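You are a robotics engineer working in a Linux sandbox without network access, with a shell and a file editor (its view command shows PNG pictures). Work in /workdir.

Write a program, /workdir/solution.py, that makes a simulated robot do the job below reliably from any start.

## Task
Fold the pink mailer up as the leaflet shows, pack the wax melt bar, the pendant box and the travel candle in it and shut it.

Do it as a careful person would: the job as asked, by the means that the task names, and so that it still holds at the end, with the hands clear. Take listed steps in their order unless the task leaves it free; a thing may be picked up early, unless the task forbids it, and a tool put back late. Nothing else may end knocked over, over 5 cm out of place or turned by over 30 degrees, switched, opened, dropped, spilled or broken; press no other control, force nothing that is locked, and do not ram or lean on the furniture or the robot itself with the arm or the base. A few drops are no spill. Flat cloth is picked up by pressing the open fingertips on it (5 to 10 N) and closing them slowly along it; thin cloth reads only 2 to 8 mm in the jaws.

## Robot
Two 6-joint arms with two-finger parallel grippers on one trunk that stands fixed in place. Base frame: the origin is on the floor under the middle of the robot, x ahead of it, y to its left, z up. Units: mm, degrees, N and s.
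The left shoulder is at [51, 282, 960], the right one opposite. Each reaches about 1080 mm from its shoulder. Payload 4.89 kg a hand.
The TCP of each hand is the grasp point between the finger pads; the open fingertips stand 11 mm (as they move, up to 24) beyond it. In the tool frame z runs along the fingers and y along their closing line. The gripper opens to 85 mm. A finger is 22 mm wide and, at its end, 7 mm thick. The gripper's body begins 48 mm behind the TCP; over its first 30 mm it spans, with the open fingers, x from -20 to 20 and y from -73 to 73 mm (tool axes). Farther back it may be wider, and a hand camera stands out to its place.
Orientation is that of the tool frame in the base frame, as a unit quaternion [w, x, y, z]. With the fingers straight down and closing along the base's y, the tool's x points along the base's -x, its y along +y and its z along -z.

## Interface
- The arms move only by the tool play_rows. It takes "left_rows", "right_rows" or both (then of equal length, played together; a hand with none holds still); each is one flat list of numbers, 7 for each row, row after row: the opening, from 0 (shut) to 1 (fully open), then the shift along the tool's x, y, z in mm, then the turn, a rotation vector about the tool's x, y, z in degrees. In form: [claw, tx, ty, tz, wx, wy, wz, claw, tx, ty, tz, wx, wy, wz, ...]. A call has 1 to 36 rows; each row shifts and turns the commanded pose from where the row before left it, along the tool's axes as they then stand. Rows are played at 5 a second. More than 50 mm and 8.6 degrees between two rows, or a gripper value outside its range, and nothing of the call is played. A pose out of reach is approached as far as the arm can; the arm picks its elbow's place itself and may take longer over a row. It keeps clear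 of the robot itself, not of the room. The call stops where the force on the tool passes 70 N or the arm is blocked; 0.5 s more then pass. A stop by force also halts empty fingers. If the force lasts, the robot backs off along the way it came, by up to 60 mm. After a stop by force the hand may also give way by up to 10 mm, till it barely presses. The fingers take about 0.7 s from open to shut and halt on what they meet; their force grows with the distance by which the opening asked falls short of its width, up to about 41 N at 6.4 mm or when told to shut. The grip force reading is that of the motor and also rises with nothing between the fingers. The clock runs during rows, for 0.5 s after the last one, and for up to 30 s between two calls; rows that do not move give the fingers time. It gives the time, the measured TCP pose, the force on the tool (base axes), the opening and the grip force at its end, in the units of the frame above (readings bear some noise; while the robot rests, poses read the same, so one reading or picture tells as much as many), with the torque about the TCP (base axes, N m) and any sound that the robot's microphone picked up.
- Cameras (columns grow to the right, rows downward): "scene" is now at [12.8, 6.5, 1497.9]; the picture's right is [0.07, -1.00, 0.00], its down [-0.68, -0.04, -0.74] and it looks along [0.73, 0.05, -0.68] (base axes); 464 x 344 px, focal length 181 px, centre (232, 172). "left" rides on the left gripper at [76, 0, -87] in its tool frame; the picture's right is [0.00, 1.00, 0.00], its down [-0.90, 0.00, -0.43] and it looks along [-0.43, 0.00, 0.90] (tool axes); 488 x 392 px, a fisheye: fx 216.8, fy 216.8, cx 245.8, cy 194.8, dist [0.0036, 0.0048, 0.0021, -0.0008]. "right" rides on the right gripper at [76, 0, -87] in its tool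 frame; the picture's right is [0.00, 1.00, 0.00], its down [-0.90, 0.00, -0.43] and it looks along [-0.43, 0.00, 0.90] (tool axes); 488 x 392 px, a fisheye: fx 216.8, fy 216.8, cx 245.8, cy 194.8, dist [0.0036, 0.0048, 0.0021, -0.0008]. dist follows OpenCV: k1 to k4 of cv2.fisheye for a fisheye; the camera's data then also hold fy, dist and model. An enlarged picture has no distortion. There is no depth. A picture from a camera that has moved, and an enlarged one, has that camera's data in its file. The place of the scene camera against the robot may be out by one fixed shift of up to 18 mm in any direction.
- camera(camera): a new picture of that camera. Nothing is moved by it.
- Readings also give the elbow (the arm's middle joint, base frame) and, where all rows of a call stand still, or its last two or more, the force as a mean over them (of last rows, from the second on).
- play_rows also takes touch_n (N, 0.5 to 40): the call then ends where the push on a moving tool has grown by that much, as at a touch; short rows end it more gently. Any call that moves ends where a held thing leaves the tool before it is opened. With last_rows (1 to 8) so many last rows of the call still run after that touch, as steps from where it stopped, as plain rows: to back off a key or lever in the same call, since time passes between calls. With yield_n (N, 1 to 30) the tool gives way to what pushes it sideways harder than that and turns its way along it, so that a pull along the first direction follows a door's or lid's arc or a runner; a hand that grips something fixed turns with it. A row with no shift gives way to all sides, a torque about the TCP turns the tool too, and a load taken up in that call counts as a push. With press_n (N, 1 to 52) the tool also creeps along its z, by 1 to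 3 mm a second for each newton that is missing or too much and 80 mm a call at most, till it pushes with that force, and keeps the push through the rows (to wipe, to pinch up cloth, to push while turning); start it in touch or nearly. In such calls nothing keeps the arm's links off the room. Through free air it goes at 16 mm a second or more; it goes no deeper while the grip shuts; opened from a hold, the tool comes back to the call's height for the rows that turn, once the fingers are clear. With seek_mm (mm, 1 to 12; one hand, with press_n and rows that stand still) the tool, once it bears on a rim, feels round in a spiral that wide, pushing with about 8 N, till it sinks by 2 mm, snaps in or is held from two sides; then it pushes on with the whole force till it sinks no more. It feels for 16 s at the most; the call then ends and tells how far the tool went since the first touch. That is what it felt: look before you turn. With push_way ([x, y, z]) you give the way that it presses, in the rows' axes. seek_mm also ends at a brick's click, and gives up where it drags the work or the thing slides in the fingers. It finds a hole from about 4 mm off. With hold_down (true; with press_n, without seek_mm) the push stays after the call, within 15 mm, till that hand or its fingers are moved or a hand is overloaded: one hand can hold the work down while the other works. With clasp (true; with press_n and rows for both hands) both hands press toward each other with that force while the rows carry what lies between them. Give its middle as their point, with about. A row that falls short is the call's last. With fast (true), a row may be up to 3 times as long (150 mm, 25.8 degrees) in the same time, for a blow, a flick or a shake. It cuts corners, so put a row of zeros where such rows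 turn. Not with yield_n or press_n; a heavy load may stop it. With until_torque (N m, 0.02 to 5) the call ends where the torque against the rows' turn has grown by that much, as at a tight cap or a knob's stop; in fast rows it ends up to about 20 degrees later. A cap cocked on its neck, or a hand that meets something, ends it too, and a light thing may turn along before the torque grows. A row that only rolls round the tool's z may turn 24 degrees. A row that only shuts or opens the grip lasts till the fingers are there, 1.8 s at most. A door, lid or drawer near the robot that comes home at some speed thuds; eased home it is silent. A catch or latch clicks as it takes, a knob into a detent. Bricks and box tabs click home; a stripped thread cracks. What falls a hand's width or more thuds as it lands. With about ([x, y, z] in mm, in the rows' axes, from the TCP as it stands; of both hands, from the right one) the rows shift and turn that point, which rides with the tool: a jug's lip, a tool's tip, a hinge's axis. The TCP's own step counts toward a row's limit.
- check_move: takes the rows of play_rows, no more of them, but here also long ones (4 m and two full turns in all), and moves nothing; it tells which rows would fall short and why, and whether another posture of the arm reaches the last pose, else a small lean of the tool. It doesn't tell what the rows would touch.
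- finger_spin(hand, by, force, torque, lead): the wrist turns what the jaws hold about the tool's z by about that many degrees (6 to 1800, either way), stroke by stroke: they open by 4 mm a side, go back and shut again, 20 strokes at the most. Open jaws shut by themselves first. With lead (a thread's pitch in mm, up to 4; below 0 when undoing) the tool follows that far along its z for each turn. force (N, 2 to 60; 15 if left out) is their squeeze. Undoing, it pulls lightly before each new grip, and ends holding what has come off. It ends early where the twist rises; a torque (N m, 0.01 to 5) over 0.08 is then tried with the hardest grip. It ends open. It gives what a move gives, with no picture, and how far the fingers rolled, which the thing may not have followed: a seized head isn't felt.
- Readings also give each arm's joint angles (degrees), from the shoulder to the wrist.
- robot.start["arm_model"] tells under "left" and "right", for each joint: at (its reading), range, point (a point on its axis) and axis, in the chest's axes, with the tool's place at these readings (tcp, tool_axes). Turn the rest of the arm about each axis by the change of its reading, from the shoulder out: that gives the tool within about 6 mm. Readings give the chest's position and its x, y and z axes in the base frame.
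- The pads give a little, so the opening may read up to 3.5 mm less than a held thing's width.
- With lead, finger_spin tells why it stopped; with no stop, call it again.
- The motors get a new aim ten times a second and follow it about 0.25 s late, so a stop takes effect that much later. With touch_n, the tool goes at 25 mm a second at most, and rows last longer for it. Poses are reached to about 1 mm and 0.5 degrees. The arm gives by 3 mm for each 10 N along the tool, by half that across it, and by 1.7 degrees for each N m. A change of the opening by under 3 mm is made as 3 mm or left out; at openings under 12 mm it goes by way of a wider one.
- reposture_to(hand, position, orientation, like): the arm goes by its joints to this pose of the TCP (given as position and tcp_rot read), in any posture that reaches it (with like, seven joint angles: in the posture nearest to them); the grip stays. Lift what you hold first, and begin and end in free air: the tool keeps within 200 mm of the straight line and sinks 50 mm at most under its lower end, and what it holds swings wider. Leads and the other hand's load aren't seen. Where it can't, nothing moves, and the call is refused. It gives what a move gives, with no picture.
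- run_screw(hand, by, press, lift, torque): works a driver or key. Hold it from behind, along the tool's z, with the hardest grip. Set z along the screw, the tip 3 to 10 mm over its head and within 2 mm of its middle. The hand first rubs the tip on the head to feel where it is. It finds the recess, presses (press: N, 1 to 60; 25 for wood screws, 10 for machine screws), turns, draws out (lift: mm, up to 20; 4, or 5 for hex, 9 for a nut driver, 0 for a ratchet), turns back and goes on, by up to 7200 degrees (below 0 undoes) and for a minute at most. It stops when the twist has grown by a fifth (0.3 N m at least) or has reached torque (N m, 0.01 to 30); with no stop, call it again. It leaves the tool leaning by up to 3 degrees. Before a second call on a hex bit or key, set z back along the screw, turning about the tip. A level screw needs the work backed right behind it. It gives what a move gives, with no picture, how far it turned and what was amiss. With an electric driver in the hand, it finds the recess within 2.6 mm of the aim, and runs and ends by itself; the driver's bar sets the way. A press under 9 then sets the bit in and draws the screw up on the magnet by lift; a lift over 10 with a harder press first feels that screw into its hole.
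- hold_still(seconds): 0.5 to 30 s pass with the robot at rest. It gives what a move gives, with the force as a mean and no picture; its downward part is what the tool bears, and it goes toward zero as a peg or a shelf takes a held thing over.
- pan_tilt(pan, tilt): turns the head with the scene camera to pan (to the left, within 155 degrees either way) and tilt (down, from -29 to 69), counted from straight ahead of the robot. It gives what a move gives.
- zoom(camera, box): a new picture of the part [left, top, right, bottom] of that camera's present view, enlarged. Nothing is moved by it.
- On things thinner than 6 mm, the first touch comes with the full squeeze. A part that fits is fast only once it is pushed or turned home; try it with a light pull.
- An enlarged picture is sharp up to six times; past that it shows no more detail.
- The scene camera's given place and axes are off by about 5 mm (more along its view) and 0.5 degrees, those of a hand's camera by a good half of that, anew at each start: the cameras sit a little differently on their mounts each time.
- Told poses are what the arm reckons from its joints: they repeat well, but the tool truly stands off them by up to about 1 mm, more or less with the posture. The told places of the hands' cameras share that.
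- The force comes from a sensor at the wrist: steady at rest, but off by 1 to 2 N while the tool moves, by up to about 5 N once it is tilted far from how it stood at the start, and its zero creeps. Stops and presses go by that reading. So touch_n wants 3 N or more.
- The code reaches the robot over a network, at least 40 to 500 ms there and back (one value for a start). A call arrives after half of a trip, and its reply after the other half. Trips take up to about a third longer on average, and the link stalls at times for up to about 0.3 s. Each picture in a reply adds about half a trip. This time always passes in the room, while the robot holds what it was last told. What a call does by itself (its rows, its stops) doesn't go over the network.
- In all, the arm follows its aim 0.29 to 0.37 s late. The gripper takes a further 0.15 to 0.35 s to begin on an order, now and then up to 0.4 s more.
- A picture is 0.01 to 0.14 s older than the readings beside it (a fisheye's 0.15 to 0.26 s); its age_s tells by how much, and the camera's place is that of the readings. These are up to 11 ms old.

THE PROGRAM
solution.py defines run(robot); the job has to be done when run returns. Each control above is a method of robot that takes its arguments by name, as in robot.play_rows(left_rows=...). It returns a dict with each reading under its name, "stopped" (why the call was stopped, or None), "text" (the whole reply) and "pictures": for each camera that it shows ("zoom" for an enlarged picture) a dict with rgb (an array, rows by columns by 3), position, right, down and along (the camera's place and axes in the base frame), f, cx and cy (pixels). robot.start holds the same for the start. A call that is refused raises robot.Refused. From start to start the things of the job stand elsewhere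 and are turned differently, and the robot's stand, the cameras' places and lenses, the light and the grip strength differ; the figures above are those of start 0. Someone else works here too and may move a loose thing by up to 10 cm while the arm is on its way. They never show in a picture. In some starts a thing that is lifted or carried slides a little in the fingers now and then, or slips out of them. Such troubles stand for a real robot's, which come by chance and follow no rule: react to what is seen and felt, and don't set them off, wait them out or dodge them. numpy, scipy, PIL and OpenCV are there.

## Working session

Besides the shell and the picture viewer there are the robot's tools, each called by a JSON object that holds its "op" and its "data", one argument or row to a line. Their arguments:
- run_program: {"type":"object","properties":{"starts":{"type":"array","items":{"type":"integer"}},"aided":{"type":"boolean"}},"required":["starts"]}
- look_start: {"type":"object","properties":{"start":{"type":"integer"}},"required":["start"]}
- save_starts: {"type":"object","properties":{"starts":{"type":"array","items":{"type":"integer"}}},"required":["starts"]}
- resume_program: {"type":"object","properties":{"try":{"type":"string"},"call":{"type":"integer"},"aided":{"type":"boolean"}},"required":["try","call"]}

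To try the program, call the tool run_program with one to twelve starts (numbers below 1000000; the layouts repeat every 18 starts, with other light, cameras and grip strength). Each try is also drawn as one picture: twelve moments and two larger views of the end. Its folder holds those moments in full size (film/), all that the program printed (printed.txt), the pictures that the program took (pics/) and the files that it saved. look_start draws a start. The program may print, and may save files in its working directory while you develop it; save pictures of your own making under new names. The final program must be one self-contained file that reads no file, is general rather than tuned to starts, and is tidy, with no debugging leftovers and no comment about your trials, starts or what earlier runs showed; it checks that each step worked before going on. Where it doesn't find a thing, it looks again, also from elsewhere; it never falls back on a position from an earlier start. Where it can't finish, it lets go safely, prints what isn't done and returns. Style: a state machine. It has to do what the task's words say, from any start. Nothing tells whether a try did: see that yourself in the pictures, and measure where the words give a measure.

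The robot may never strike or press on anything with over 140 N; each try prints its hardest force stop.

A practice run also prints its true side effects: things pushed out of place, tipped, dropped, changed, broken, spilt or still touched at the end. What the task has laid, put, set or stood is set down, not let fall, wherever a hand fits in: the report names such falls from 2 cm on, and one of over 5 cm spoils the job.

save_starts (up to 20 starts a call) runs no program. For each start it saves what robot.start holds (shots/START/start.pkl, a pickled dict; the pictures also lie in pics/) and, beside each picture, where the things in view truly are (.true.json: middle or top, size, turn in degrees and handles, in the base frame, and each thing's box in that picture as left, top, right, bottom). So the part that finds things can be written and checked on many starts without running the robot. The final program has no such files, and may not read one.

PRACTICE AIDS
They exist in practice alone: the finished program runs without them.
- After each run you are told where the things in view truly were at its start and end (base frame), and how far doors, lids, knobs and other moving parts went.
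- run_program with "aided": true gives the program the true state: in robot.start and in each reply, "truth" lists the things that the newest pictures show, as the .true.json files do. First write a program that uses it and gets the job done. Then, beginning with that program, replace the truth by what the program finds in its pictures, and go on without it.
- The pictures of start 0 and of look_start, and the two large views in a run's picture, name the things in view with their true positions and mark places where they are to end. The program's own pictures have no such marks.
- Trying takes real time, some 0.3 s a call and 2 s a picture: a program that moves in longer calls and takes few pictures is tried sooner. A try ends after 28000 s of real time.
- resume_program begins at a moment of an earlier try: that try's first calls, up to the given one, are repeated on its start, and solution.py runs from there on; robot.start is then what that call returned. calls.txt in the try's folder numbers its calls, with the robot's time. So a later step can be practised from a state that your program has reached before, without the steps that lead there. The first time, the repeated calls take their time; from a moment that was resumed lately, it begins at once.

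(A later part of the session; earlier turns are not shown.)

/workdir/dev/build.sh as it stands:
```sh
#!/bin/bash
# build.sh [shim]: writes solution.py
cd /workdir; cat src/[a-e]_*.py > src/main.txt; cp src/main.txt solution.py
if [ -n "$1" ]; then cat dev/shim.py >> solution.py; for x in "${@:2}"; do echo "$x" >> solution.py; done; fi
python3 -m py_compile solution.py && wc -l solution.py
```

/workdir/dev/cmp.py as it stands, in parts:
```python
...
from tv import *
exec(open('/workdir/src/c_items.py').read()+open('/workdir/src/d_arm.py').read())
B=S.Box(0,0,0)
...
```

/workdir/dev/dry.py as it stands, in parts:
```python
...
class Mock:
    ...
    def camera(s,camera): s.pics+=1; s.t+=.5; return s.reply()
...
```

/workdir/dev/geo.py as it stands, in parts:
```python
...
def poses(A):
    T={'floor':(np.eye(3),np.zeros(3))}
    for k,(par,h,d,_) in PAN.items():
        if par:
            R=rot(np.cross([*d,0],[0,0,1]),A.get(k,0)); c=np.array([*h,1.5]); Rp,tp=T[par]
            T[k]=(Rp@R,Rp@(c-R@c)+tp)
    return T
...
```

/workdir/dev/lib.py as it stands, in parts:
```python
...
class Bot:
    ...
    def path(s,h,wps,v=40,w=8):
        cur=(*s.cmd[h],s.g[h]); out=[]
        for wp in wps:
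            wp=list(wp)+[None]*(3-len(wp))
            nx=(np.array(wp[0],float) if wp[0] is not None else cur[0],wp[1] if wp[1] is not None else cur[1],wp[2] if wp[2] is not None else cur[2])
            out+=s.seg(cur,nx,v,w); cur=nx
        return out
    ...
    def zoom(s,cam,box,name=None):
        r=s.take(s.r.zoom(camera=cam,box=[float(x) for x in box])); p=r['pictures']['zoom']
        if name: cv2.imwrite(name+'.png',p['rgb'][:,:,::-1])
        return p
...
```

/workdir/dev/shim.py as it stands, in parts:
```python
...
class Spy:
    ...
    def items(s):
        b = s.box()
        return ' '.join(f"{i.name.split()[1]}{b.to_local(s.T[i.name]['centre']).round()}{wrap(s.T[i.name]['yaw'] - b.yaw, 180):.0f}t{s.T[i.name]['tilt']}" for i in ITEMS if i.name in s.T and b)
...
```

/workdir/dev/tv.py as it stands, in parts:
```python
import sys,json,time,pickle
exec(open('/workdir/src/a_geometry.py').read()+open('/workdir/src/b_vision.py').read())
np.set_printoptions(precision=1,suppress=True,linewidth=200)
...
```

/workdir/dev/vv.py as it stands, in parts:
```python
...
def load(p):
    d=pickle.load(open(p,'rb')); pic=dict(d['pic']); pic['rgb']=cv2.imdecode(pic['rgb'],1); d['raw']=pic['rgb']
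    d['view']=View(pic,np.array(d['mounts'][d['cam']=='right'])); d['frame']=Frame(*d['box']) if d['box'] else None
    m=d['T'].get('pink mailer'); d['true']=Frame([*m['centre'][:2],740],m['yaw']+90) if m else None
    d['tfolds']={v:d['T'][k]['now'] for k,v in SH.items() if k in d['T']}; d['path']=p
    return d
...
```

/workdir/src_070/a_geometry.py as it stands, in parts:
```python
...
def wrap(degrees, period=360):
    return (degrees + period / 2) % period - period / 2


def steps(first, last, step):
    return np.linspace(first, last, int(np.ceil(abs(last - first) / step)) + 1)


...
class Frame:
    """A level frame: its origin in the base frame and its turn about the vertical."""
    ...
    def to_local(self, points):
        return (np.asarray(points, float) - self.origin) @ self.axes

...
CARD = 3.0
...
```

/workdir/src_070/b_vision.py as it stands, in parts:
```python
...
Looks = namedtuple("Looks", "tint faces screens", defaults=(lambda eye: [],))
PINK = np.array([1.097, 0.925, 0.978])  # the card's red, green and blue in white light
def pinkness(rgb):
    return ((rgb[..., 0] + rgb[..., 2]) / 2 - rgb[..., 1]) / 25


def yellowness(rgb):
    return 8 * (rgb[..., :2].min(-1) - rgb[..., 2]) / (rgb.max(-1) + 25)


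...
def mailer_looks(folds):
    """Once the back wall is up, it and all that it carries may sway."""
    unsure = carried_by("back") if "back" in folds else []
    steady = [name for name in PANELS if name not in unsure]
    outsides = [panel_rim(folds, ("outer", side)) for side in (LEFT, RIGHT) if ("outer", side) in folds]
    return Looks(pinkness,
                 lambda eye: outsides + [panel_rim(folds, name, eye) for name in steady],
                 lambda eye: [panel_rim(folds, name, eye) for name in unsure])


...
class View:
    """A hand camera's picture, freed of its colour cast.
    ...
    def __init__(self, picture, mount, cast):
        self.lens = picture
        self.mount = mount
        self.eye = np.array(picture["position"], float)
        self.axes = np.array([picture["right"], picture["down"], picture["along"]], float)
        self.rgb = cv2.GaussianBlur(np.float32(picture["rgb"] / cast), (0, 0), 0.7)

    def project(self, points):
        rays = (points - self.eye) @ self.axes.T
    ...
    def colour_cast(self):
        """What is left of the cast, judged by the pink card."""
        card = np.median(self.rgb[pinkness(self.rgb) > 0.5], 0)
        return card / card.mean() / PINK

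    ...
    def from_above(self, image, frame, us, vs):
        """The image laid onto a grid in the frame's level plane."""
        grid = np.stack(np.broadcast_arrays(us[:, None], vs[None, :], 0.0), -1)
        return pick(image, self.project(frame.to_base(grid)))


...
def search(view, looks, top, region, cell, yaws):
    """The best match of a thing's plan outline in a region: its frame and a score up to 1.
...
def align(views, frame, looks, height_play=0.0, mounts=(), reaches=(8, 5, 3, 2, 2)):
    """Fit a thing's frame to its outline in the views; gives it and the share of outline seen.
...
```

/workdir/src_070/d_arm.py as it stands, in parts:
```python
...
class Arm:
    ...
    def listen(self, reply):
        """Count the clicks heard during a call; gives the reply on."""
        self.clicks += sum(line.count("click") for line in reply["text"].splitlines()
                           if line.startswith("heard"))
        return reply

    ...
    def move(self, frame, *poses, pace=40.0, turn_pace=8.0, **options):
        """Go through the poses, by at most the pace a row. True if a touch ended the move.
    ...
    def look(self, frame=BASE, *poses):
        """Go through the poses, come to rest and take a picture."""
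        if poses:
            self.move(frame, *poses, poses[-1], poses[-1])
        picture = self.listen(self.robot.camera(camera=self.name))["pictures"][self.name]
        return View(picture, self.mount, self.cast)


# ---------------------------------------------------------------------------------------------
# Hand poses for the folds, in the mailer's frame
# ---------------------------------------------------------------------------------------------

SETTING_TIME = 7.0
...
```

```bash
cd /workdir; cat src/a_geometry.py | sed -n 1,178p; head -c 700 shots/4000/pics/000_left.true.json
```

```text
"""Fold a roll-end mailer, pack a wax melt bar, a pendant box and a travel candle in it, shut it.

The blank is drawn to the table's edge, where the fingers get under its walls. One hand holds it
while the other folds. Card springs back, so each crease is bent past its angle and held a while.

Lengths are in mm, angles in degrees, forces in N. The mailer's frame lies on the table under the
middle of its floor: u runs from the front wall to the back wall, v to the left, z up.
"""
import re
from collections import Counter, namedtuple
from contextlib import suppress

import cv2
import numpy as np
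from scipy.spatial.transform import Rotation

LEFT, RIGHT = 1, -1
NAMES = {LEFT: "left", RIGHT: "right"}
X, Y, Z = np.eye(3)


# ---------------------------------------------------------------------------------------------
# Frames and poses
# ---------------------------------------------------------------------------------------------

def turn(axis, degrees):
    return Rotation.from_rotvec(np.asarray(axis, float) * np.radians(degrees)).as_matrix()


def turn_between(first, second):
    """The rotation vector, in the first axes, that leads to the second."""
    return np.degrees(Rotation.from_matrix(first.T @ second).as_rotvec())


def wrap(degrees, period=360):
    return (degrees + period / 2) % period - period / 2


def steps(first, last, step):
    return np.linspace(first, last, int(np.ceil(abs(last - first) / step)) + 1)


class Pose(namedtuple("Pose", "point axes opening")):
    """A hand's TCP, its axes as columns and its opening from 0 to 1."""

    def shifted(self, u=0.0, v=0.0, z=0.0):
        return self._replace(point=self.point + [u, v, z])

    def backed(self, distance):
        return self._replace(point=self.point - distance * self.axes[:, 2])

    def opened(self, opening):
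        return self._replace(opening=opening)


class Frame:
    """A level frame: its origin in the base frame and its turn about the vertical."""

    def __init__(self, origin, yaw):
        self.origin = np.array(origin, float)
        self.yaw = float(yaw)
        self.axes = turn(Z, yaw)

    def to_base(self, points):
        return np.asarray(points, float) @ self.axes.T + self.origin

    def to_local(self, points):
        return (np.asarray(points, float) - self.origin) @ self.axes

    def pose_to_base(self, pose):
        return Pose(self.to_base(pose.point), self.axes @ pose.axes, pose.opening)

    def pose_to_local(self, pose):
        return Pose(self.to_local(pose.point), self.axes.T @ pose.axes, pose.opening)

    def shifted(self, u=0.0, v=0.0, z=0.0):
        return Frame(self.to_base([u, v, z]), self.yaw)

    def at_height(self, z):
        return Frame([*self.origin[:2], z], self.yaw)


BASE = Frame([0, 0, 0], 0)


# ---------------------------------------------------------------------------------------------
# The mailer: panels on hinges, given as they lie in the flat blank
# ---------------------------------------------------------------------------------------------

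CARD = 3.0
HALF_DEPTH = 54.0
LID_HINGE = 121.5
TUCK_HINGE = 226.5
EAR_HINGE = 89.5
WING_HINGE = 82.0
WALL_MIDDLE = 90.0
RIM = 70.0

Panel = namedtuple("Panel", "parent hinge outward outline")


def arc(u, v, radius, first, last, count=5):
    return [(u + radius * np.cos(a), v + radius * np.sin(a))
            for a in np.radians(np.linspace(first, last, count))]


def rectangle(u0, u1, v0, v1):
    return [(u0, v0), (u1, v0), (u1, v1), (u0, v1)]


def mailer_panels():
    front = [(-54, -91), (-54, 91), (-122, 91), *arc(-122, 0, 10, 90, -90), (-122, -91)]
    tuck = [(TUCK_HINGE, -77.5), *arc(266, -57.5, 20, -90, 0), *arc(266, 57.5, 20, 0, 90),
            (TUCK_HINGE, 77.5)]
    ear = [(56.5, EAR_HINGE), (119, EAR_HINGE), (118, 115), (104, 140), (56.5, 140)]
    wing = [(122, WING_HINGE), (217, WING_HINGE), (196, 141), (166, 141), (148, 128), (132, 106)]
    inner = [(-52, 168.3), (52, 168.3), (48.5, 234), (-48.5, 234)]
    panels = {
        "floor": Panel(None, None, None, rectangle(-54, 54, -93.5, 93.5)),
        "front": Panel("floor", -HALF_DEPTH * X, -X, front),
        "back": Panel("floor", HALF_DEPTH * X, X, rectangle(54, LID_HINGE, -91, 91)),
        "lid": Panel("back", LID_HINGE * X, X, rectangle(LID_HINGE, TUCK_HINGE, -82.5, 82.5)),
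        "tuck": Panel("lid", TUCK_HINGE * X, X, tuck),
    }
    for side in (LEFT, RIGHT):
        for name, parent, hinge, outline in (
                ("front ear", "front", EAR_HINGE, [(-u, v) for u, v in ear]),
                ("back ear", "back", EAR_HINGE, ear),
                ("wing", "lid", WING_HINGE, wing),
                ("outer", "floor", 93.5, rectangle(-55.5, 55.5, 93.5, 161)),
                ("top", ("outer", side), 161, rectangle(-52, 52, 161, 168.3)),
                ("inner", ("top", side), 168.3, inner)):
            panels[name, side] = Panel(parent, hinge * side * Y, side * Y,
                                       [(u, v * side) for u, v in outline])
    return panels


PANELS = mailer_panels()


def panel_place(folds, name):
    """The rotation and shift that take a panel from the flat blank to its folded place."""
    panel = PANELS[name]
    if panel.parent is None:
        return np.eye(3), np.zeros(3)
    axes, shift = panel_place(folds, panel.parent)
    own = turn(np.cross(panel.outward, Z), folds.get(name, 0))
    pivot = panel.hinge + CARD / 2 * Z
    return axes @ own, axes @ (pivot - own @ pivot) + shift


def outer_face(folds, name, u, v):
    """A point on the side of a panel that lay on the table, and the normal there."""
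    axes, shift = panel_place(folds, name)
    return axes @ [u, v, 0] + shift, -axes[:, 2]


def loop(outline, height, step=4.0):
    """An outline as a close row of points at a height."""
    corners = np.array(outline, float)
    points = np.vstack([np.linspace(a, b, int(np.linalg.norm(b - a) / step) + 1, endpoint=False)
                        for a, b in zip(corners, np.roll(corners, -1, 0)) if (a != b).any()])
    return np.column_stack([points, np.full(len(points), height)])


def panel_rim(folds, name, eye=None):
    """The rim of the panel's face that is turned to the eye; without one, of its outer face."""
    axes, shift = panel_place(folds, name)
    inside = eye is not None and (eye - shift) @ axes[:, 2] > CARD / 2
    return loop(PANELS[name].outline, CARD * inside) @ axes.T + shift


def carried_by(name):
    """The panel and all that hang on it."""
    return [name] + [further for other, panel in PANELS.items() if panel.parent == name
                     for further in carried_by(other)]


{"time_s": 0.0, "things": [{"name": "pink mailer", "centre": [757.0, 226.0, 741.0], "size": [186.0, 108.0, 3.0], "yaw": -106.0, "tilt": 0, "foot_top_z": [740.0, 743.0], "box": [209, 221, 305, 275]}, {"name": "wax melt bar", "centre": [864.0, -168.0, 752.0], "size": [84.0, 43.0, 16.0], "yaw": -90.0, "tilt": 0, "foot_top_z": [744.0, 760.0], "box": [98, 266, 128, 285]}, {"name": "pink mailer inside", "top": [761.0, 225.0, 743.0], "size": [142.0, 81.0], "yaw": -106.0}, {"name": "pendant box", "centre": [779.0, -165.0, 752.0], "size": [68.0, 46.0, 16.0], "yaw": -97.0, "tilt": 0, "foot_top_z": [744.0, 760.0], "box": [90, 241, 117, 264]}, {"name": "travel candle", "centre": [694.0, -161.0, 752.0], 
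```

```bash
cd /workdir; cat > dev/survey.py <<'E'
import json,glob,os
exec(open('/workdir/dev/vv.py').read())
def pic(d,name):
    p=json.load(open(f'{d}/pics/{name}.json')); p['rgb']=cv2.imread(f'{d}/pics/{name}.png')[...,::-1].copy(); return p
def truth(k):
    T={}
    for c in ('scene','left','right'):
        for t in json.load(open(f'/workdir/shots/{k%18}/pics/000_{c}.true.json'))['things']: T[t['name']]=t
    return T
def stats(d,k):
    T=truth(k); m=T['pink mailer']; f=Frame([*m['centre'][:2],743],m['yaw']+90); out=[]
    for c in ('left','right'):
        p=pic(d,'000_'+c); v=View(p,np.zeros(6),np.ones(3))
        card=v.from_above(v.rgb,f,np.arange(-110,100,4.),np.arange(-130,130,4.)).reshape(-1,3); card=card[~np.isnan(card[:,0])]
        lit=card[card[:,1]>=np.percentile(card[:,1],55)]
        g=cv2.cvtColor(p['rgb'],cv2.COLOR_RGB2GRAY).astype(float)
        noise=np.median(np.abs(cv2.Laplacian(g,-1)[60:300,100:400])); sharp=np.percentile(np.hypot(*np.gradient(g)),99.5)/g.mean()
        out.append([*np.median(lit,0),g.mean(),noise,sharp])
    return out
if __name__=='__main__':
    ds=[(d,int(os.path.basename(d))) for d in glob.glob('/workdir/shots/*')]+[(d,int(d.split('start')[-1])) for d in glob.glob('/workdir/runs/0[67][08]_*') if os.path.exists(d+'/pics/000_left.png')]
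    S={k:np.array(stats(d,k)) for d,k in ds}
    pickle.dump(S,open('/tmp/S.pkl','wb'))
    np.set_printoptions(precision=2)
    for c,cn in enumerate(('left','right')):
        for nm,f in (('G',lambda s:s[1]),('R/G',lambda s:s[0]/s[1]),('B/G',lambda s:s[2]/s[1]),('pink',lambda s:((s[0]+s[2])/2-s[1])/25),('mean',lambda s:s[3]),('noise',lambda s:s[4]),('sharp',lambda s:s[5])):
            o=sorted(S,key=lambda k:f(S[k][c])); 
            print(cn,nm,'low',*[f'{k}:{f(S[k][c]):.3g}' for k in o[:4]],'| med',f'{f(S[o[len(o)//2]][c]):.3g}','| high',*[f'{k}:{f(S[k][c]):.3g}' for k in o[-7:]],'| 3233',f'{f(S[3233][c]):.3g}')
E
python3 dev/survey.py
```

```text
left G low 4111:154 4140:156 2064:163 5:164 | med 190 | high 4036:228 4018:230 4025:233 4097:233 3233:235 4115:235 4030:255 | 3233 235
left R/G low 4030:1 4116:1.07 4115:1.08 3233:1.08 | med 1.18 | high 4129:1.23 9:1.23 3271:1.23 4075:1.23 4026:1.24 4126:1.27 4100:1.27 | 3233 1.08
left B/G low 4015:0.97 4100:0.983 4047:0.994 4030:1 | med 1.05 | high 4118:1.08 4057:1.09 4094:1.09 4025:1.09 4132:1.09 3214:1.09 4116:1.1 | 3233 1.03
left pink low 4030:0.000833 4015:0.472 3233:0.531 4097:0.603 | med 0.861 | high 4040:0.998 4144:0.998 4000:1 4081:1.02 4011:1.04 4076:1.05 4055:1.06 | 3233 0.531
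left mean low 4111:73.4 4140:74.5 4132:75.3 4019:75.6 | med 91.5 | high 4018:108 4102:109 3233:111 4115:112 4025:114 4097:114 4030:128 | 3233 111
left noise low 4010:2 4035:2 4141:2 4093:2 | med 4 | high 4159:6 4070:6 3176:6 3100:6 4144:7 4100:7 4116:7 | 3233 4
left sharp low 4073:0.519 4115:0.52 4143:0.523 4043:0.532 | med 0.728 | high 4022:1.02 3138:1.02 4034:1.04 4056:1.04 4158:1.05 3016:1.06 4002:1.11 | 3233 0.702
right G low 4109:119 4135:139 4070:155 4040:155 | med 190 | high 4029:220 4131:223 4158:226 4008:229 11:236 3233:253 4153:254 | 3233 253
right R/G low 4153:1 3233:1.01 11:1.08 4017:1.09 | med 1.17 | high 4065:1.23 4106:1.24 4101:1.24 12:1.24 4049:1.24 4025:1.25 4006:1.26 | 3233 1.01
right B/G low 4065:0.994 4153:1 16:1.01 3233:1.01 | med 1.05 | high 4069:1.09 4026:1.09 4036:1.09 4048:1.09 4148:1.09 4017:1.1 4141:1.1 | 3233 1.01
right pink low 4153:0.00905 3233:0.0748 11:0.493 4109:0.526 | med 0.845 | high 4141:1 4045:1 4106:1.02 4006:1.04 4044:1.06 12:1.07 4048:1.09 | 3233 0.0748
right mean low 4109:61.5 4135:77.4 4040:77.6 4070:78.4 | med 98.2 | high 4020:112 13:114 4035:117 4008:119 11:131 3233:131 4153:136 | 3233 131
right noise low 4109:2 4004:3 4036:3 4035:3 | med 4 | high 4080:7 4009:7 4115:7 4046:7 4082:7 3271:7 4132:8 | 3233 4
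right sharp low 4130:0.476 4095:0.484 4098:0.49 4041:0.492 | med 0.7 | high 4091:0.962 3119:0.963 4085:0.967 2:0.97 4044:0.975 4131:0.978 4064:1.01 | 3233 0.667
```

```bash
cd /workdir; python3 - <<'E'
from PIL import Image, ImageDraw
names=[(4030,'left'),(4030,'right'),(4153,'left'),(4153,'right'),(4115,'left'),(4109,'right'),(4015,'left'),(4116,'left'),(4100,'left')]
out=Image.new('RGB',(3*488,3*300))
for k,(n,c) in enumerate(names):
    t=Image.open(f'shots/{n}/pics/000_{c}.png').crop((0,70,488,370)); ImageDraw.Draw(t).text((3,3),f'{n} {c}',fill=(0,255,0)); out.paste(t,((k%3)*488,(k//3)*300))
out.save('view/a.png')
E
```

```text
(no output)
```

View /workdir/view/a.png

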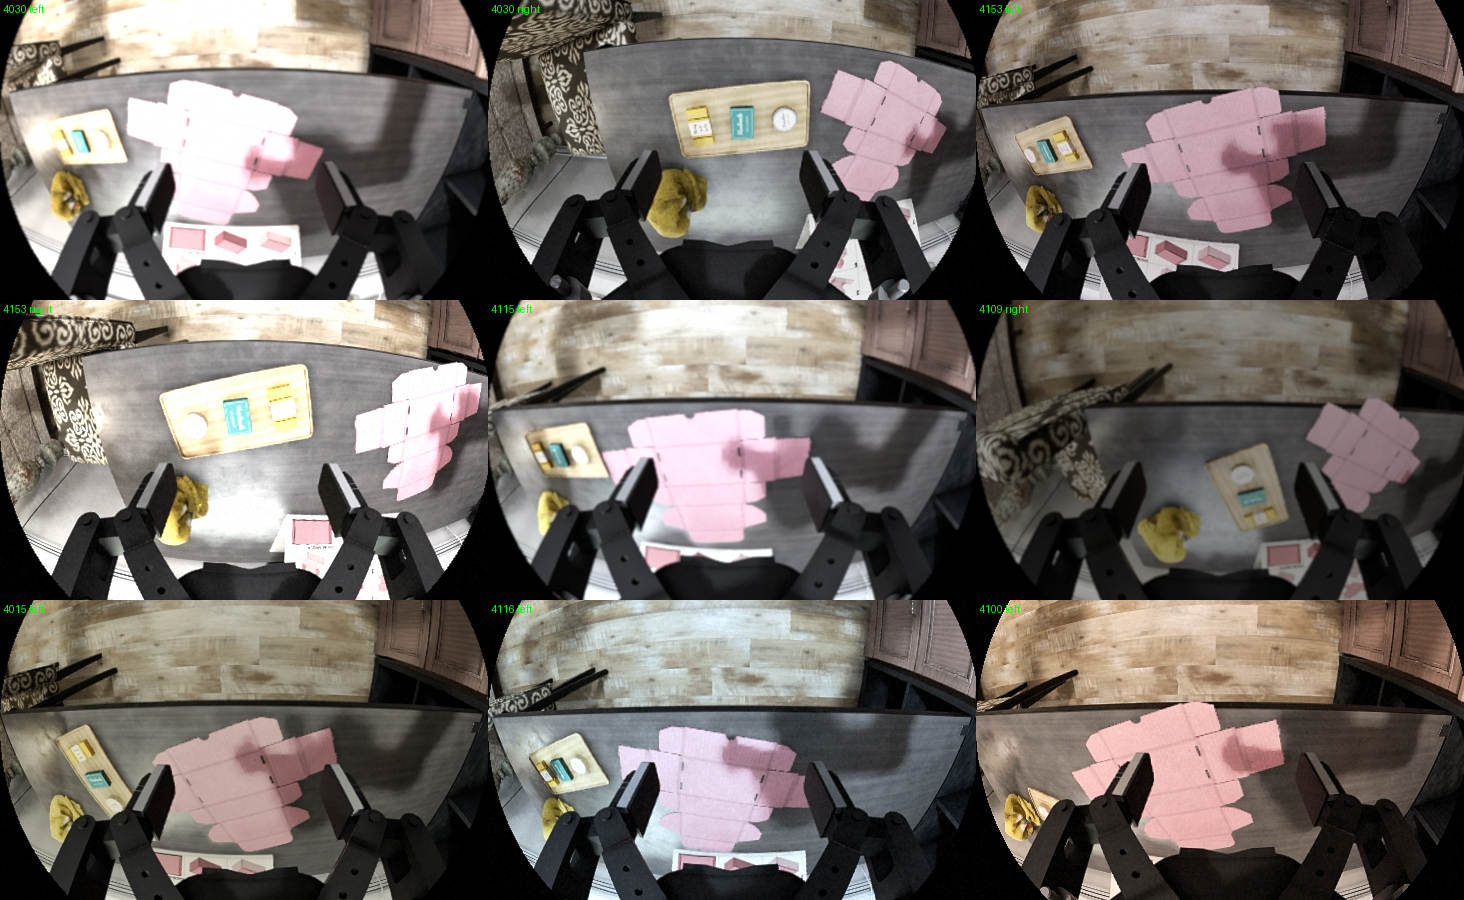

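```bash
cd /workdir; cat > solution.py <<'E'
import numpy as np
def run(robot):
    def show(tag,a): print(tag, a.shape[:2], a.mean((0,1)).round(), 'white', (a.min(-1)>=245).mean().round(3),'p90',np.percentile(a[...,1],90))
    for cam in ('left','right'):
        for i in range(6): show(cam, robot.camera(camera=cam)['pictures'][cam]['rgb'])
        for box in ([150,140,340,280],[40,40,448,352]):
            p=robot.zoom(camera=cam,box=box)['pictures']['zoom']; show('zoom',p['rgb'])
    print({k:v for k,v in p.items() if k!='rgb'})
E
```

```text
(no output)
```

{"op": "run_program", "data": {
  "starts": [4030,4153],
  "aided": true
}}

```text
start 4030: the program ran to its end; ended at 3 s after 16 calls; force stops 0; side effects: none; picture: runs/080_start4030/film.png
truly, at the start (base frame, mm): pink mailer middle [768.0, 235.0, 741.0], turned -106.0 degrees; wax melt bar middle [779.0, -254.0, 752.0], turned -171.0 degrees; pink mailer inside top [772.0, 234.0, 743.0], turned -106.0 degrees; pendant box middle [769.0, -169.0, 752.0], turned -178.0 degrees; travel candle middle [760.0, -85.0, 752.0], turned -168.0 degrees; order tray middle [769.0, -169.0, 745.0], turned -174.0 degrees; pink mailer front wall middle [684.0, 260.0, 741.0], turned to 0.0 degrees (shut 90.0, open 0.0); pink mailer left front ear middle [717.0, 369.0, 741.0], turned to -0.0 degrees (shut 90.0, open 0.0); pink mailer right front ear middle [653.0, 150.0, 741.0], turned to -0.0 degrees (shut 90.0, open 0.0); pink mailer right inner wall middle [711.0, 42.0, 741.0], turned to 0.0 degrees (shut 90.0, open 0.0); pink mailer left outer wall middle [804.0, 358.0, 741.0], turned to -0.0 degrees (shut 90.0, open 0.0); pink mailer right outer wall middle [732.0, 113.0, 741.0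], turned to -0.0 degrees (shut 90.0, open 0.0); pink mailer left wall top middle [814.0, 394.0, 741.0], turned to 0.0 degrees (shut 90.0, open 0.0); pink mailer right wall top middle [722.0, 77.0, 741.0], turned to 0.0 degrees (shut 90.0, open 0.0); pink mailer back wall middle [852.0, 211.0, 741.0], turned to -0.0 degrees (shut 90.0, open 0.0); pink mailer left inner wall middle [824.0, 429.0, 741.0], turned to 0.0 degrees (shut 90.0, open 0.0)
truly, at the end (base frame, mm): pink mailer middle [768.0, 235.0, 741.0], turned -106.0 degrees; wax melt bar middle [779.0, -254.0, 752.0], turned -171.0 degrees; pink mailer inside top [772.0, 234.0, 743.0], turned -106.0 degrees; pendant box middle [769.0, -169.0, 752.0], turned -178.0 degrees; travel candle middle [760.0, -85.0, 752.0], turned -168.0 degrees; order tray middle [769.0, -169.0, 745.0], turned -174.0 degrees; pink mailer front wall middle [684.0, 260.0, 741.0], turned to 0.0 degrees (shut 90.0, open 0.0); pink mailer left front ear middle [717.0, 369.0, 741.0], turned to -0.0 degrees (shut 90.0, open 0.0); pink mailer right front ear middle [653.0, 150.0, 741.0], turned to -0.0 degrees (shut 90.0, open 0.0); pink mailer right inner wall middle [711.0, 42.0, 741.0], turned to 0.0 degrees (shut 90.0, open 0.0); pink mailer left outer wall middle [804.0, 358.0, 741.0], turned to -0.0 degrees (shut 90.0, open 0.0); pink mailer right outer wall middle [732.0, 113.0, 741.0], turned to -0.0 degrees (shut 90.0, open 0.0); pink mailer left wall top middle [814.0, 394.0, 741.0], turned to 0.0 degrees (shut 90.0, open 0.0); pink mailer right wall top middle [722.0, 77.0, 741.0], turned to 0.0 degrees (shut 90.0, open 0.0); pink mailer back wall middle [852.0, 211.0, 741.0], turned to -0.0 degrees (shut 90.0, open 0.0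); pink mailer left inner wall middle [824.0, 429.0, 741.0], turned to 0.0 degrees (shut 90.0, open 0.0)
truly, parts that move: pink mailer front wall turns from 90 (shut) to 0 (open) degrees: 0 at the start, 0 to 0 on the way, 0 at the end; pink mailer left front ear turns from 90 (shut) to 0 (open) degrees: -0 at the start, -0 to -0 on the way, -0 at the end; pink mailer right front ear turns from 90 (shut) to 0 (open) degrees: -0 at the start, -0 to -0 on the way, -0 at the end; pink mailer right inner wall turns from 90 (shut) to 0 (open) degrees: 0 at the start, 0 to 0 on the way, 0 at the end; pink mailer left outer wall turns from 90 (shut) to 0 (open) degrees: -0 at the start, -0 to -0 on the way, -0 at the end; pink mailer right outer wall turns from 90 (shut) to 0 (open) degrees: -0 at the start, -0 to -0 on the way, -0 at the end; pink mailer left wall top turns from 90 (shut) to 0 (open) degrees: 0 at the start, 0 to 0 on the way, 0 at the end; pink mailer right wall top turns from 90 (shut) to 0 (open) degrees: 0 at the start, 0 to 0 on the way, 0 at the end
left (392, 488) [133. 125. 119.] white 0.129 p90 254.0
left (392, 488) [135. 128. 122.] white 0.148 p90 255.0
left (392, 488) [128. 120. 114.] white 0.098 p90 252.0
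left (392, 488) [126. 117. 111.] white 0.074 p90 245.0
left (392, 488) [128. 120. 114.] white 0.095 p90 251.0
left (392, 488) [135. 127. 121.] white 0.145 p90 255.0
zoom (488, 488) [182. 167. 168.] white 0.087 p90 244.0
zoom (488, 488) [124. 115. 107.] white 0.043 p90 237.0
right (392, 488) [100.  96.  91.] white 0.002 p90 194.0
right (392, 488) [101.  96.  92.] white 0.002 p90 195.0
right (392, 488) [105. 101.  96.] white 0.01 p90 203.0
right (392, 488) [88. 84. 80.] white 0.0 p90 171.0
right (392, 488) [94. 90. 85.] white 0.0 p90 182.0
right (392, 488) [99. 95. 90.] white 0.001 p90 192.0
zoom (488, 488) [124. 123. 114.] white 0.0 p90 192.0
zoom (488, 488) [101.  96.  91.] white 0.003 p90 191.0
{'position': array([ 582.7, -189.8, 1140.2]), 'right': array([-3.e-04,  1.e+00,  8.e-04]), 'down': array([ 0.903 , -0.    ,  0.4297]), 'along': array([ 4.297e-01,  9.000e-04, -9.030e-01]), 'f': 113.8, 'cx': 243.8, 'cy': 243.8, 'age_s': 0.192}

start 4153: the program ran to its end; ended at 4 s after 16 calls; force stops 0; side effects: none; picture: runs/080_start4153/film.png
truly, at the start (base frame, mm): pink mailer middle [732.0, 306.0, 741.0], turned -76.0 degrees; wax melt bar middle [725.0, -94.0, 752.0], turned 15.0 degrees; pink mailer inside top [735.0, 307.0, 743.0], turned -76.0 degrees; pendant box middle [742.0, -177.0, 752.0], turned 8.0 degrees; travel candle middle [760.0, -260.0, 752.0], turned 18.0 degrees; order tray middle [742.0, -177.0, 745.0], turned 12.0 degrees; pink mailer front wall middle [647.0, 285.0, 741.0], turned to 0.0 degrees (shut 90.0, open 0.0); pink mailer left front ear middle [620.0, 395.0, 741.0], turned to -0.0 degrees (shut 90.0, open 0.0); pink mailer right front ear middle [676.0, 175.0, 741.0], turned to -0.0 degrees (shut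 90.0, open 0.0); pink mailer left outer wall middle [700.0, 430.0, 741.0], turned to -0.0 degrees (shut 90.0, open 0.0); pink mailer left wall top middle [691.0, 466.0, 741.0], turned to 0.0 degrees (shut 90.0, open 0.0); pink mailer left inner wall middle [682.0, 502.0, 741.0], turned to 0.0 degrees (shut 90.0, open 0.0); pink mailer right outer wall middle [763.0, 183.0, 741.0], turned to -0.0 degrees (shut 90.0, open 0.0); pink mailer back wall middle [817.0, 328.0, 741.0], turned to -0.0 degrees (shut 90.0, open 0.0); pink mailer left back ear middle [787.0, 438.0, 741.0], turned to 0.0 degrees (shut 90.0, open 0.0); pink mailer right wall top middle [772.0, 147.0, 741.0], turned to 0.0 degrees (shut 90.0, open 0.0)
truly, at the end (base frame, mm): pink mailer middle [732.0, 306.0, 741.0], turned -76.0 degrees; wax melt bar middle [725.0, -94.0, 752.0], turned 15.0 degrees; pink mailer inside top [735.0, 307.0, 743.0], turned -76.0 degrees; pendant box middle [742.0, -177.0, 752.0], turned 8.0 degrees; travel candle middle [760.0, -260.0, 752.0], turned 18.0 degrees; order tray middle [742.0, -177.0, 745.0], turned 12.0 degrees; pink mailer front wall middle [647.0, 285.0, 741.0], turned to 0.0 degrees (shut 90.0, open 0.0); pink mailer left front ear middle [620.0, 395.0, 741.0], turned to -0.0 degrees (shut 90.0, open 0.0); pink mailer right front ear middle [676.0, 175.0, 741.0], turned to -0.0 degrees (shut 90.0, open 0.0); pink mailer left outer wall middle [700.0, 430.0, 741.0], turned to -0.0 degrees (shut 90.0, open 0.0); pink mailer left wall top middle [691.0, 466.0, 741.0], turned to 0.0 degrees (shut 90.0, open 0.0); pink mailer left inner wall middle [682.0, 502.0, 741.0], turned to 0.0 degrees (shut 90.0, open 0.0); pink mailer right outer wall middle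 [763.0, 183.0, 741.0], turned to -0.0 degrees (shut 90.0, open 0.0); pink mailer back wall middle [817.0, 328.0, 741.0], turned to -0.0 degrees (shut 90.0, open 0.0); pink mailer left back ear middle [787.0, 438.0, 741.0], turned to 0.0 degrees (shut 90.0, open 0.0); pink mailer right wall top middle [772.0, 147.0, 741.0], turned to 0.0 degrees (shut 90.0, open 0.0)
truly, parts that move: pink mailer front wall turns from 90 (shut) to 0 (open) degrees: 0 at the start, 0 to 0 on the way, 0 at the end; pink mailer left front ear turns from 90 (shut) to 0 (open) degrees: -0 at the start, -0 to -0 on the way, -0 at the end; pink mailer right front ear turns from 90 (shut) to 0 (open) degrees: -0 at the start, -0 to -0 on the way, -0 at the end; pink mailer left outer wall turns from 90 (shut) to 0 (open) degrees: -0 at the start, -0 to -0 on the way, -0 at the end; pink mailer left wall top turns from 90 (shut) to 0 (open) degrees: 0 at the start, 0 to 0 on the way, 0 at the end; pink mailer left inner wall turns from 90 (shut) to 0 (open) degrees: 0 at the start, 0 to 0 on the way, 0 at the end; pink mailer right outer wall turns from 90 (shut) to 0 (open) degrees: -0 at the start, -0 to -0 on the way, -0 at the end; pink mailer back wall turns from 90 (shut) to 0 (open) degrees: -0 at the start, -0 to -0 on the way, -0 at the end
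left (392, 488) [90. 81. 78.] white 0.0 p90 168.0
left (392, 488) [99. 88. 85.] white 0.001 p90 183.0
left (392, 488) [102.  91.  88.] white 0.001 p90 188.0
left (392, 488) [99. 89. 86.] white 0.001 p90 184.0
left (392, 488) [93. 83. 80.] white 0.0 p90 173.0
left (392, 488) [87. 77. 75.] white 0.0 p90 162.0
zoom (488, 488) [133. 113. 115.] white 0.0 p90 160.0
zoom (488, 488) [88. 79. 75.] white 0.0 p90 172.0
right (392, 488) [134. 127. 119.] white 0.055 p90 245.0
right (392, 488) [140. 133. 126.] white 0.1 p90 253.0
right (392, 488) [137. 130. 122.] white 0.078 p90 251.0
right (392, 488) [134. 127. 119.] white 0.057 p90 246.0
right (392, 488) [134. 127. 119.] white 0.054 p90 245.0
right (392, 488) [134. 127. 119.] white 0.055 p90 245.0
zoom (488, 488) [173. 169. 156.] white 0.056 p90 254.0
zoom (488, 488) [133. 125. 117.] white 0.055 p90 240.0
{'position': array([ 584.7, -160.3, 1125.6]), 'right': array([1.3e-03, 1.0e+00, 1.0e-04]), 'down': array([ 0.9026, -0.0012,  0.4305]), 'along': array([ 4.305e-01, -4.000e-04, -9.026e-01]), 'f': 113.8, 'cx': 243.8, 'cy': 243.8, 'age_s': 0.239}
```

```bash
cd /workdir; dev/build.sh; ls runs/072_start4153/pics | grep png | tr '\n' ' '
```

```text
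1458 solution.pyls: cannot access 'runs/072_start4153/pics': No such file or directory
```

```bash
cd /workdir; cat > /tmp/c.py <<'E'
exec(open('/workdir/dev/survey.py').read().split("if __name__")[0])
np.set_printoptions(precision=2)
for k in (4030,4115,4097,4025,4111,4015,4100,4116,4001,4002,4003):
    T=truth(k); m=T['pink mailer']; f=Frame([*m['centre'][:2],743],m['yaw']+90)
    p=pic(f'/workdir/shots/{k}','000_left'); v=View(p,np.zeros(6),np.ones(3))
    pts=v.rgb[pinkness(v.rgb)>0.5]
    card=np.vstack([v.from_above(v.rgb,f,np.arange(-110,110,2.),np.arange(-125,125,2.)).reshape(-1,3),v.from_above(v.rgb,f,np.arange(-44,44,2.),np.arange(-220,220,2.)).reshape(-1,3)]); card=card[pinkness(card)>0.1]
    s=''
    for lo,hi in ((90,130),(130,170),(170,210),(210,245),(245,256)):
        c=card[(card[:,0]>=lo)&(card[:,0]<hi)]
        s+=f' | {len(c):5d} '+(str(np.median(c,0)/np.median(c,0).mean()) if len(c)>60 else ' '*16)
    un=pts[pts.max(1)<245]; cu=np.median(un,0)
    grey=v.rgb[(v.rgb.max(-1)<110)&(v.rgb.min(-1)>40)&(np.abs(pinkness(v.rgb))<0.3)]; g=np.median(grey,0)
    print(k,s,'cast',v.colour_cast(),'uncl',cu/cu.mean()/PINK,'grey',g/g.mean())
E
python3 /tmp/c.py
```

```text
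4030  |     7                  |   116 [1.22 0.85 0.92] |  1544 [1.26 0.84 0.9 ] |  1267 [1.21 0.86 0.93] |  3115 [1.03 0.96 1.01] cast [1.02 0.99 0.98] uncl [1.13 0.92 0.93] grey [1.03 0.99 0.98]
4115  |   158 [1.11 0.89 1.  ] |   431 [1.16 0.86 0.98] |  3683 [1.16 0.86 0.98] |  1952 [1.09 0.91 1.  ] | 15909 [1.04 0.94 1.02] cast [0.97 1.01 1.03] uncl [1.03 0.95 1.01] grey [1.02 0.99 0.98]
4097  |    75 [1.19 0.88 0.93] |   196 [1.22 0.86 0.92] |  3388 [1.22 0.86 0.93] |  2013 [1.15 0.9  0.95] | 17332 [1.06 0.95 0.99] cast [1.   1.01 0.99] uncl [1.1  0.94 0.95] grey [1.07 0.99 0.93]
4025  |    29                  |   150 [1.05 0.92 1.03] |   266 [1.04 0.94 1.02] |  2323 [1.05 0.93 1.02] | 20419 [1.04 0.94 1.03] cast [0.95 1.01 1.05] uncl [0.96 1.   1.04] grey [0.98 1.   1.02]
4111  |  1182 [1.2  0.85 0.95] |  3118 [1.1  0.92 0.99] | 16585 [1.08 0.93 0.99] |     0                  |     0                  cast [0.99 1.   1.01] uncl [0.99 1.   1.01] grey [1.06 1.   0.95]
4015  |   742 [1.25 0.88 0.87] |  5044 [1.24 0.88 0.88] | 15888 [1.12 0.95 0.93] |     0                  |     0                  cast [1.06 1.01 0.93] uncl [1.06 1.01 0.93] grey [1.12 1.02 0.86]
4100  |   169 [1.21 0.91 0.88] |   892 [1.27 0.87 0.85] |  1341 [1.27 0.86 0.86] | 12771 [1.18 0.92 0.91] |  3421 [1.16 0.93 0.91] cast [1.07 0.99 0.92] uncl [1.08 0.99 0.92] grey [1.23 0.98 0.79]
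4116  |   198 [1.12 0.88 1.  ] |  4500 [1.15 0.87 0.98] |  1954 [1.06 0.91 1.03] | 15625 [1.01 0.94 1.04] |     0                  cast [0.93 1.01 1.06] uncl [0.93 1.01 1.06] grey [1.03 1.01 0.96]
4001  |    96 [1.1  0.91 0.99] |   298 [1.14 0.89 0.97] |   730 [1.1  0.92 0.98] | 16195 [1.09 0.93 0.99] |  4610 [1.08 0.94 0.99] cast [0.99 1.   1.01] uncl [0.99 1.   1.01] grey [1.11 1.   0.89]
4002  |   159 [1.09 0.92 0.99] |   426 [1.09 0.93 0.98] | 18765 [1.1  0.92 0.98] |  2750 [1.08 0.93 0.98] |     0                  cast [1. 1. 1.] uncl [1. 1. 1.] grey [1.07 0.99 0.94]
4003  |    75 [1.14 0.91 0.95] |   292 [1.11 0.92 0.97] |   941 [1.13 0.91 0.96] | 21901 [1.12 0.92 0.96] |     0                  cast [1.02 0.99 0.98] uncl [1.02 0.99 0.98] grey [1.12 0.98 0.9 ]
```

```bash
cd /workdir; python3 - <<'E'
p='src/b_vision.py'; s=open(p).read()
s=s.replace('''def yellowness(rgb):''','''def cardness(rgb):
    """Pink, or so bright that the camera shows no colour any more."""
    return np.maximum(pinkness(rgb), (rgb[..., ::2].min(-1) - 225) / 25)


def yellowness(rgb):''')
s=s.replace("return Looks(pinkness,","return Looks(cardness,")
s=s.replace('''        self.rgb = cv2.GaussianBlur(np.float32(picture["rgb"] / cast), (0, 0), 0.7)
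''','''        self.rgb = cv2.GaussianBlur(np.float32(picture["rgb"] / cast), (0, 0), 0.7)
        self.washed_out = np.mean(picture["rgb"].min(-1) > 240)
''')
open(p,'w').write(s)
p='src/d_arm.py'; s=open(p).read()
s=s.replace('''        """Go through the poses, come to rest and take a picture."""
        if poses:
            self.move(frame, *poses, poses[-1], poses[-1])
        picture = self.listen(self.robot.camera(camera=self.name))["pictures"][self.name]
        return View(picture, self.mount, self.cast)
''','''        """Go through the poses, come to rest and take a picture.

        The exposure wavers, so a washed-out picture is taken anew, and the best one is kept."""
        if poses:
            self.move(frame, *poses, poses[-1], poses[-1])
        views = []
        while len(views) < 6 and all(view.washed_out > 0.015 for view in views):
            reply = self.listen(self.robot.camera(camera=self.name))
            views.append(View(reply["pictures"][self.name], self.mount, self.cast))
        return min(views, key=lambda view: view.washed_out)
''')
open(p,'w').write(s)
E
cat > /tmp/c.py <<'E'
exec(open('/workdir/dev/survey.py').read().split("if __name__")[0])
import re
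def test(p,true):
    v=View(p,np.zeros(6),np.ones(3)); out=f'w{v.washed_out:.3f}'
    for tint in (pinkness,cardness):
        looks=mailer_looks({})._replace(tint=tint)
        f,sc=search(v,looks,CARD,(Frame([750,100,740],0),300,500),6.0,steps(-180,175,5))
        f,sh=align([v],f,looks,30,reaches=(12,8,5,3,2,2))
        out+=f' | sc {sc:.2f} sh {sh:.2f} err {true.to_local(f.origin)} {wrap(f.yaw-true.yaw):.1f}'
    return out
for n in ('002_left','007_left','012_right','014_left'): print(n,test(pic('/workdir/runs/070_start3233',n),Frame([747,59,740],5)))
for n in ('032_left','037_right'): print(n,test(pic('/workdir/runs/070_start3233',n),Frame([671,137,740],-2)))
for n in ('070_left','072_left','074_left'): print(n,test(pic('/workdir/runs/070_start3233',n),Frame([669,151,740],-1)))
for k,c in ((4030,'left'),(4153,'right'),(4115,'left'),(4097,'left'),(4025,'left'),(4015,'left'),(4111,'left'),(4109,'right'),(4073,'left')):
    m=truth(k)['pink mailer']; print(k,c,test(pic(f'/workdir/shots/{k}','000_'+c),Frame([*m['centre'][:2],740],m['yaw']+90)))
E
python3 /tmp/c.py
```

```text
002_left w0.017 | sc 0.52 sh 0.81 err [-5.6  2.8  5.7] 0.7 | sc 0.60 sh 0.87 err [-4.7  2.9  5.2] 0.8
007_left w0.226 | sc 0.27 sh 0.12 err [308.1 -70.3  -4. ] 39.6 | sc 0.84 sh 0.73 err [-1.3  0.6  1.3] 0.7
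012_right w0.058 | sc 0.30 sh 0.39 err [-6.7 -3.8  8.3] 0.1 | sc 0.57 sh 0.64 err [-2.5 -2.8  5.7] 0.6
014_left w0.158 | sc 0.23 sh 0.42 err [-1.   0.8  4.9] 0.7 | sc 0.74 sh 0.68 err [0.5 0.7 0.9] 0.8
032_left w0.218 | sc 0.25 sh 0.28 err [-4.1  0.2  5.1] -0.6 | sc 0.67 sh 0.70 err [-1.   0.2  0.4] 0.1
037_right w0.067 | sc 0.31 sh 0.56 err [ -7.4 -10.7  12.7] -0.5 | sc 0.67 sh 0.86 err [-1.9 -0.2  5.6] -0.5
070_left w0.141 | sc 0.37 sh 0.43 err [-3.1 -0.2  5.3] 0.2 | sc 0.74 sh 0.72 err [-0.6  1.1  1.4] 0.4
072_left w0.031 | sc 0.58 sh 0.79 err [-1.5  0.1  2.9] 0.5 | sc 0.68 sh 0.83 err [-1.5  0.9  2. ] 0.3
074_left w0.213 | sc 0.25 sh 0.25 err [-4.4  0.4  5.5] -0.1 | sc 0.78 sh 0.72 err [-0.8  0.8  0.8] 0.5
4030 left w0.151 | sc 0.31 sh 0.43 err [2.8 0.3 6.3] 0.7 | sc 0.72 sh 0.77 err [ 5.   4.  -0.5] -0.0
4153 right w0.127 | sc 0.36 sh 0.46 err [-0.5 -9.9 10.4] 0.8 | sc 0.83 sh 0.87 err [4.7 2.6 4.5] -0.1
4115 left w0.029 | sc 0.66 sh 0.89 err [-6.4 -3.2  6.9] 0.3 | sc 0.79 sh 0.87 err [-1.4 -4.6  2.4] 0.5
4097 left w0.025 | sc 0.63 sh 0.82 err [-5.6  1.6  6.5] 0.3 | sc 0.70 sh 0.89 err [-2.6  1.3  3.8] 0.4
4025 left w0.037 | sc 0.70 sh 0.82 err [-2.6  5.6  2.2] 0.4 | sc 0.83 sh 0.86 err [-0.7  5.3  0. ] 0.4
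4015 left w0.000 | sc 0.51 sh 0.81 err [-3.2  0.9  8.4] 0.5 | sc 0.51 sh 0.81 err [-3.2  0.9  8.4] 0.5
4111 left w0.000 | sc 0.53 sh 0.87 err [-2.3  4.9  5.4] 0.2 | sc 0.53 sh 0.87 err [-2.3  4.9  5.4] 0.2
4109 right w0.000 | sc 0.27 sh 0.11 err [-2.5 -8.6 13.4] -0.4 | sc 0.27 sh 0.11 err [-2.5 -8.6 13.4] -0.4
4073 left w0.000 | sc 0.64 sh 0.89 err [-2.3 -3.4  6.6] -0.6 | sc 0.64 sh 0.89 err [-2.3 -3.4  6.6] -0.6
```

```bash
cd /workdir; cat > /tmp/p95.py <<'E'
exec(open('/workdir/dev/survey.py').read().split("if __name__")[0])
from collections import defaultdict
D=defaultdict(list)
for p in sorted(glob.glob('/workdir/runs/068_*/v*.pkl')):
    d=pickle.load(open(p,'rb')); a=cv2.imdecode(d['pic']['rgb'],1); D[d['state'][:22],d['cam']].append((np.percentile(a.mean(-1),95),np.mean(a.min(-1)>240)))
for k,v in D.items(): v=np.array(v); print(k,len(v),np.percentile(v[:,0],[0,50,100]).round(),'washed',(v[:,1]>0.015).mean().round(2))
for c in ('left','right'):
    v=[np.percentile(pic(d,'000_'+c)['rgb'].mean(-1),95) for d in glob.glob('/workdir/shots/*')]; print(c,np.percentile(v,[0,2,10,50,90]).round())
E
python3 /tmp/p95.py; cat dev/tf.py dev/tj.py
```

```text
('find the blank', 'left') 8 [171. 195. 217.] washed 0.0
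("find the table's edge", 'left') 8 [167. 194. 211.] washed 0.0
('draw the blank near', 'left') 16 [184. 197. 211.] washed 0.0
('calibrate the cameras', 'left') 24 [175. 196. 219.] washed 0.0
('calibrate the cameras', 'right') 24 [180. 213. 236.] washed 0.04
('draw the blank to the ', 'left') 12 [182. 199. 214.] washed 0.0
('fold the back wall', 'left') 8 [170. 187. 203.] washed 0.0
('fold the front wall', 'left') 8 [170. 191. 203.] washed 0.0
('fold the left back ear', 'left') 8 [178. 190. 211.] washed 0.0
('fold the left front ea', 'left') 8 [175. 189. 210.] washed 0.0
('fold the right back ea', 'right') 8 [194. 216. 232.] washed 0.12
('fold the right front e', 'right') 8 [183. 205. 235.] washed 0.12
('roll the right side wa', 'right') 8 [176. 191. 221.] washed 0.0
('lock the right side wa', 'right') 8 [181. 202. 226.] washed 0.12
('roll the left side wal', 'left') 8 [163. 185. 205.] washed 0.0
('lock the left side wal', 'left') 8 [176. 183. 188.] washed 0.0
('set the box on the tab', 'left') 8 [176. 189. 198.] washed 0.0
('take the wax melt bar', 'right') 25 [181. 206. 230.] washed 0.08
('lay the wax melt bar i', 'right') 16 [172. 202. 233.] washed 0.12
('push the wax melt bar ', 'right') 8 [180. 203. 232.] washed 0.12
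('take the pendant box', 'right') 16 [186. 210. 235.] washed 0.12
('lay the pendant box in', 'right') 16 [178. 197. 230.] washed 0.12
('push the pendant box a', 'right') 8 [182. 207. 228.] washed 0.25
('take the travel candle', 'right') 16 [189. 214. 230.] washed 0.06
('lay the travel candle ', 'right') 16 [175. 199. 235.] washed 0.06
('fold the right wing', 'right') 8 [202. 212. 219.] washed 0.0
('fold the left wing', 'left') 8 [184. 190. 196.] washed 0.0
('shut the lid', 'left') 8 [180. 196. 212.] washed 0.0
('clear the hands', 'left') 8 [190. 197. 216.] washed 0.0
left [166. 176. 188. 205. 227.]
right [127. 167. 187. 202. 222.]
exec(open('/workdir/dev/vv.py').read())
import time
for p in sorted(q for a in sys.argv[1:] for q in glob.glob(f'/workdir/runs/{a}/v*.pkl')):
    d=load(p)
    if not d['folds'] or d['state'].startswith('take'): continue
    t0=time.time(); f,sh=align([d['view']],d['frame'],mailer_looks(d['folds'])); T=d['true']
    out=f"{p[14:-4]} {d['state'][:24]:24} err {T.to_local(f.origin)[:2]} {wrap(f.yaw-T.yaw):.1f} sh {sh:.2f}"
    side=1 if d['cam']=='left' else -1
    for name,lo,hi in (('back',0,120),(('back ear',side),-60,130),(('front ear',side),-20,130),(('wing',side),-20,130)):
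        if name!='back' and name[0]!='wing' and ('outer',side) in d['folds']: continue
        a,s=fold_angle(d['view'],f,d['folds'],name,steps(lo,hi,2 if name=='back' else 4))
        out+=f" | {name if name=='back' else name[0]} {a:.0f}/{d['tfolds'].get(name,0):.0f} {s:.2f}"
    print(out)
exec(open('/workdir/dev/vv.py').read())
for p in sorted(q for a in sys.argv[1:] for q in glob.glob(f'/workdir/runs/{a}/v*.pkl')):
    d=load(p)
    if not any(i.name in d['state'] for i in ITEMS): continue
    out=f"{p[14:-4]} {d['state'][:14]:14} h{d['view'].eye[2]-740:.0f}"; b=d['frame']
    for it in ITEMS:
        T=d['T'][it.name]; inbox=abs(b.to_local(T['centre'])[1])<100
        reg=(b.shifted(100,-370,4),280,280) if d['state'].startswith('take') else (b.shifted(z=3),35,70)
        f,s=search(d['view'],it.looks,it.height,reg,2.5,[0] if it is CANDLE else steps(-90,84,6))
        g,sh=align([d['view']],f,it.looks,.5,reaches=(6,4,3,2)); e=(g.origin-T['centre']+[0,0,it.height/2])
        there=inbox!=d['state'].startswith('take')
        out+=f" | {'+' if there else '-'}{'+' if spot(d['view'],it,reg) else '-'} {s:.2f} {sh:.2f} {e if there else ''}"
    print(out)
```

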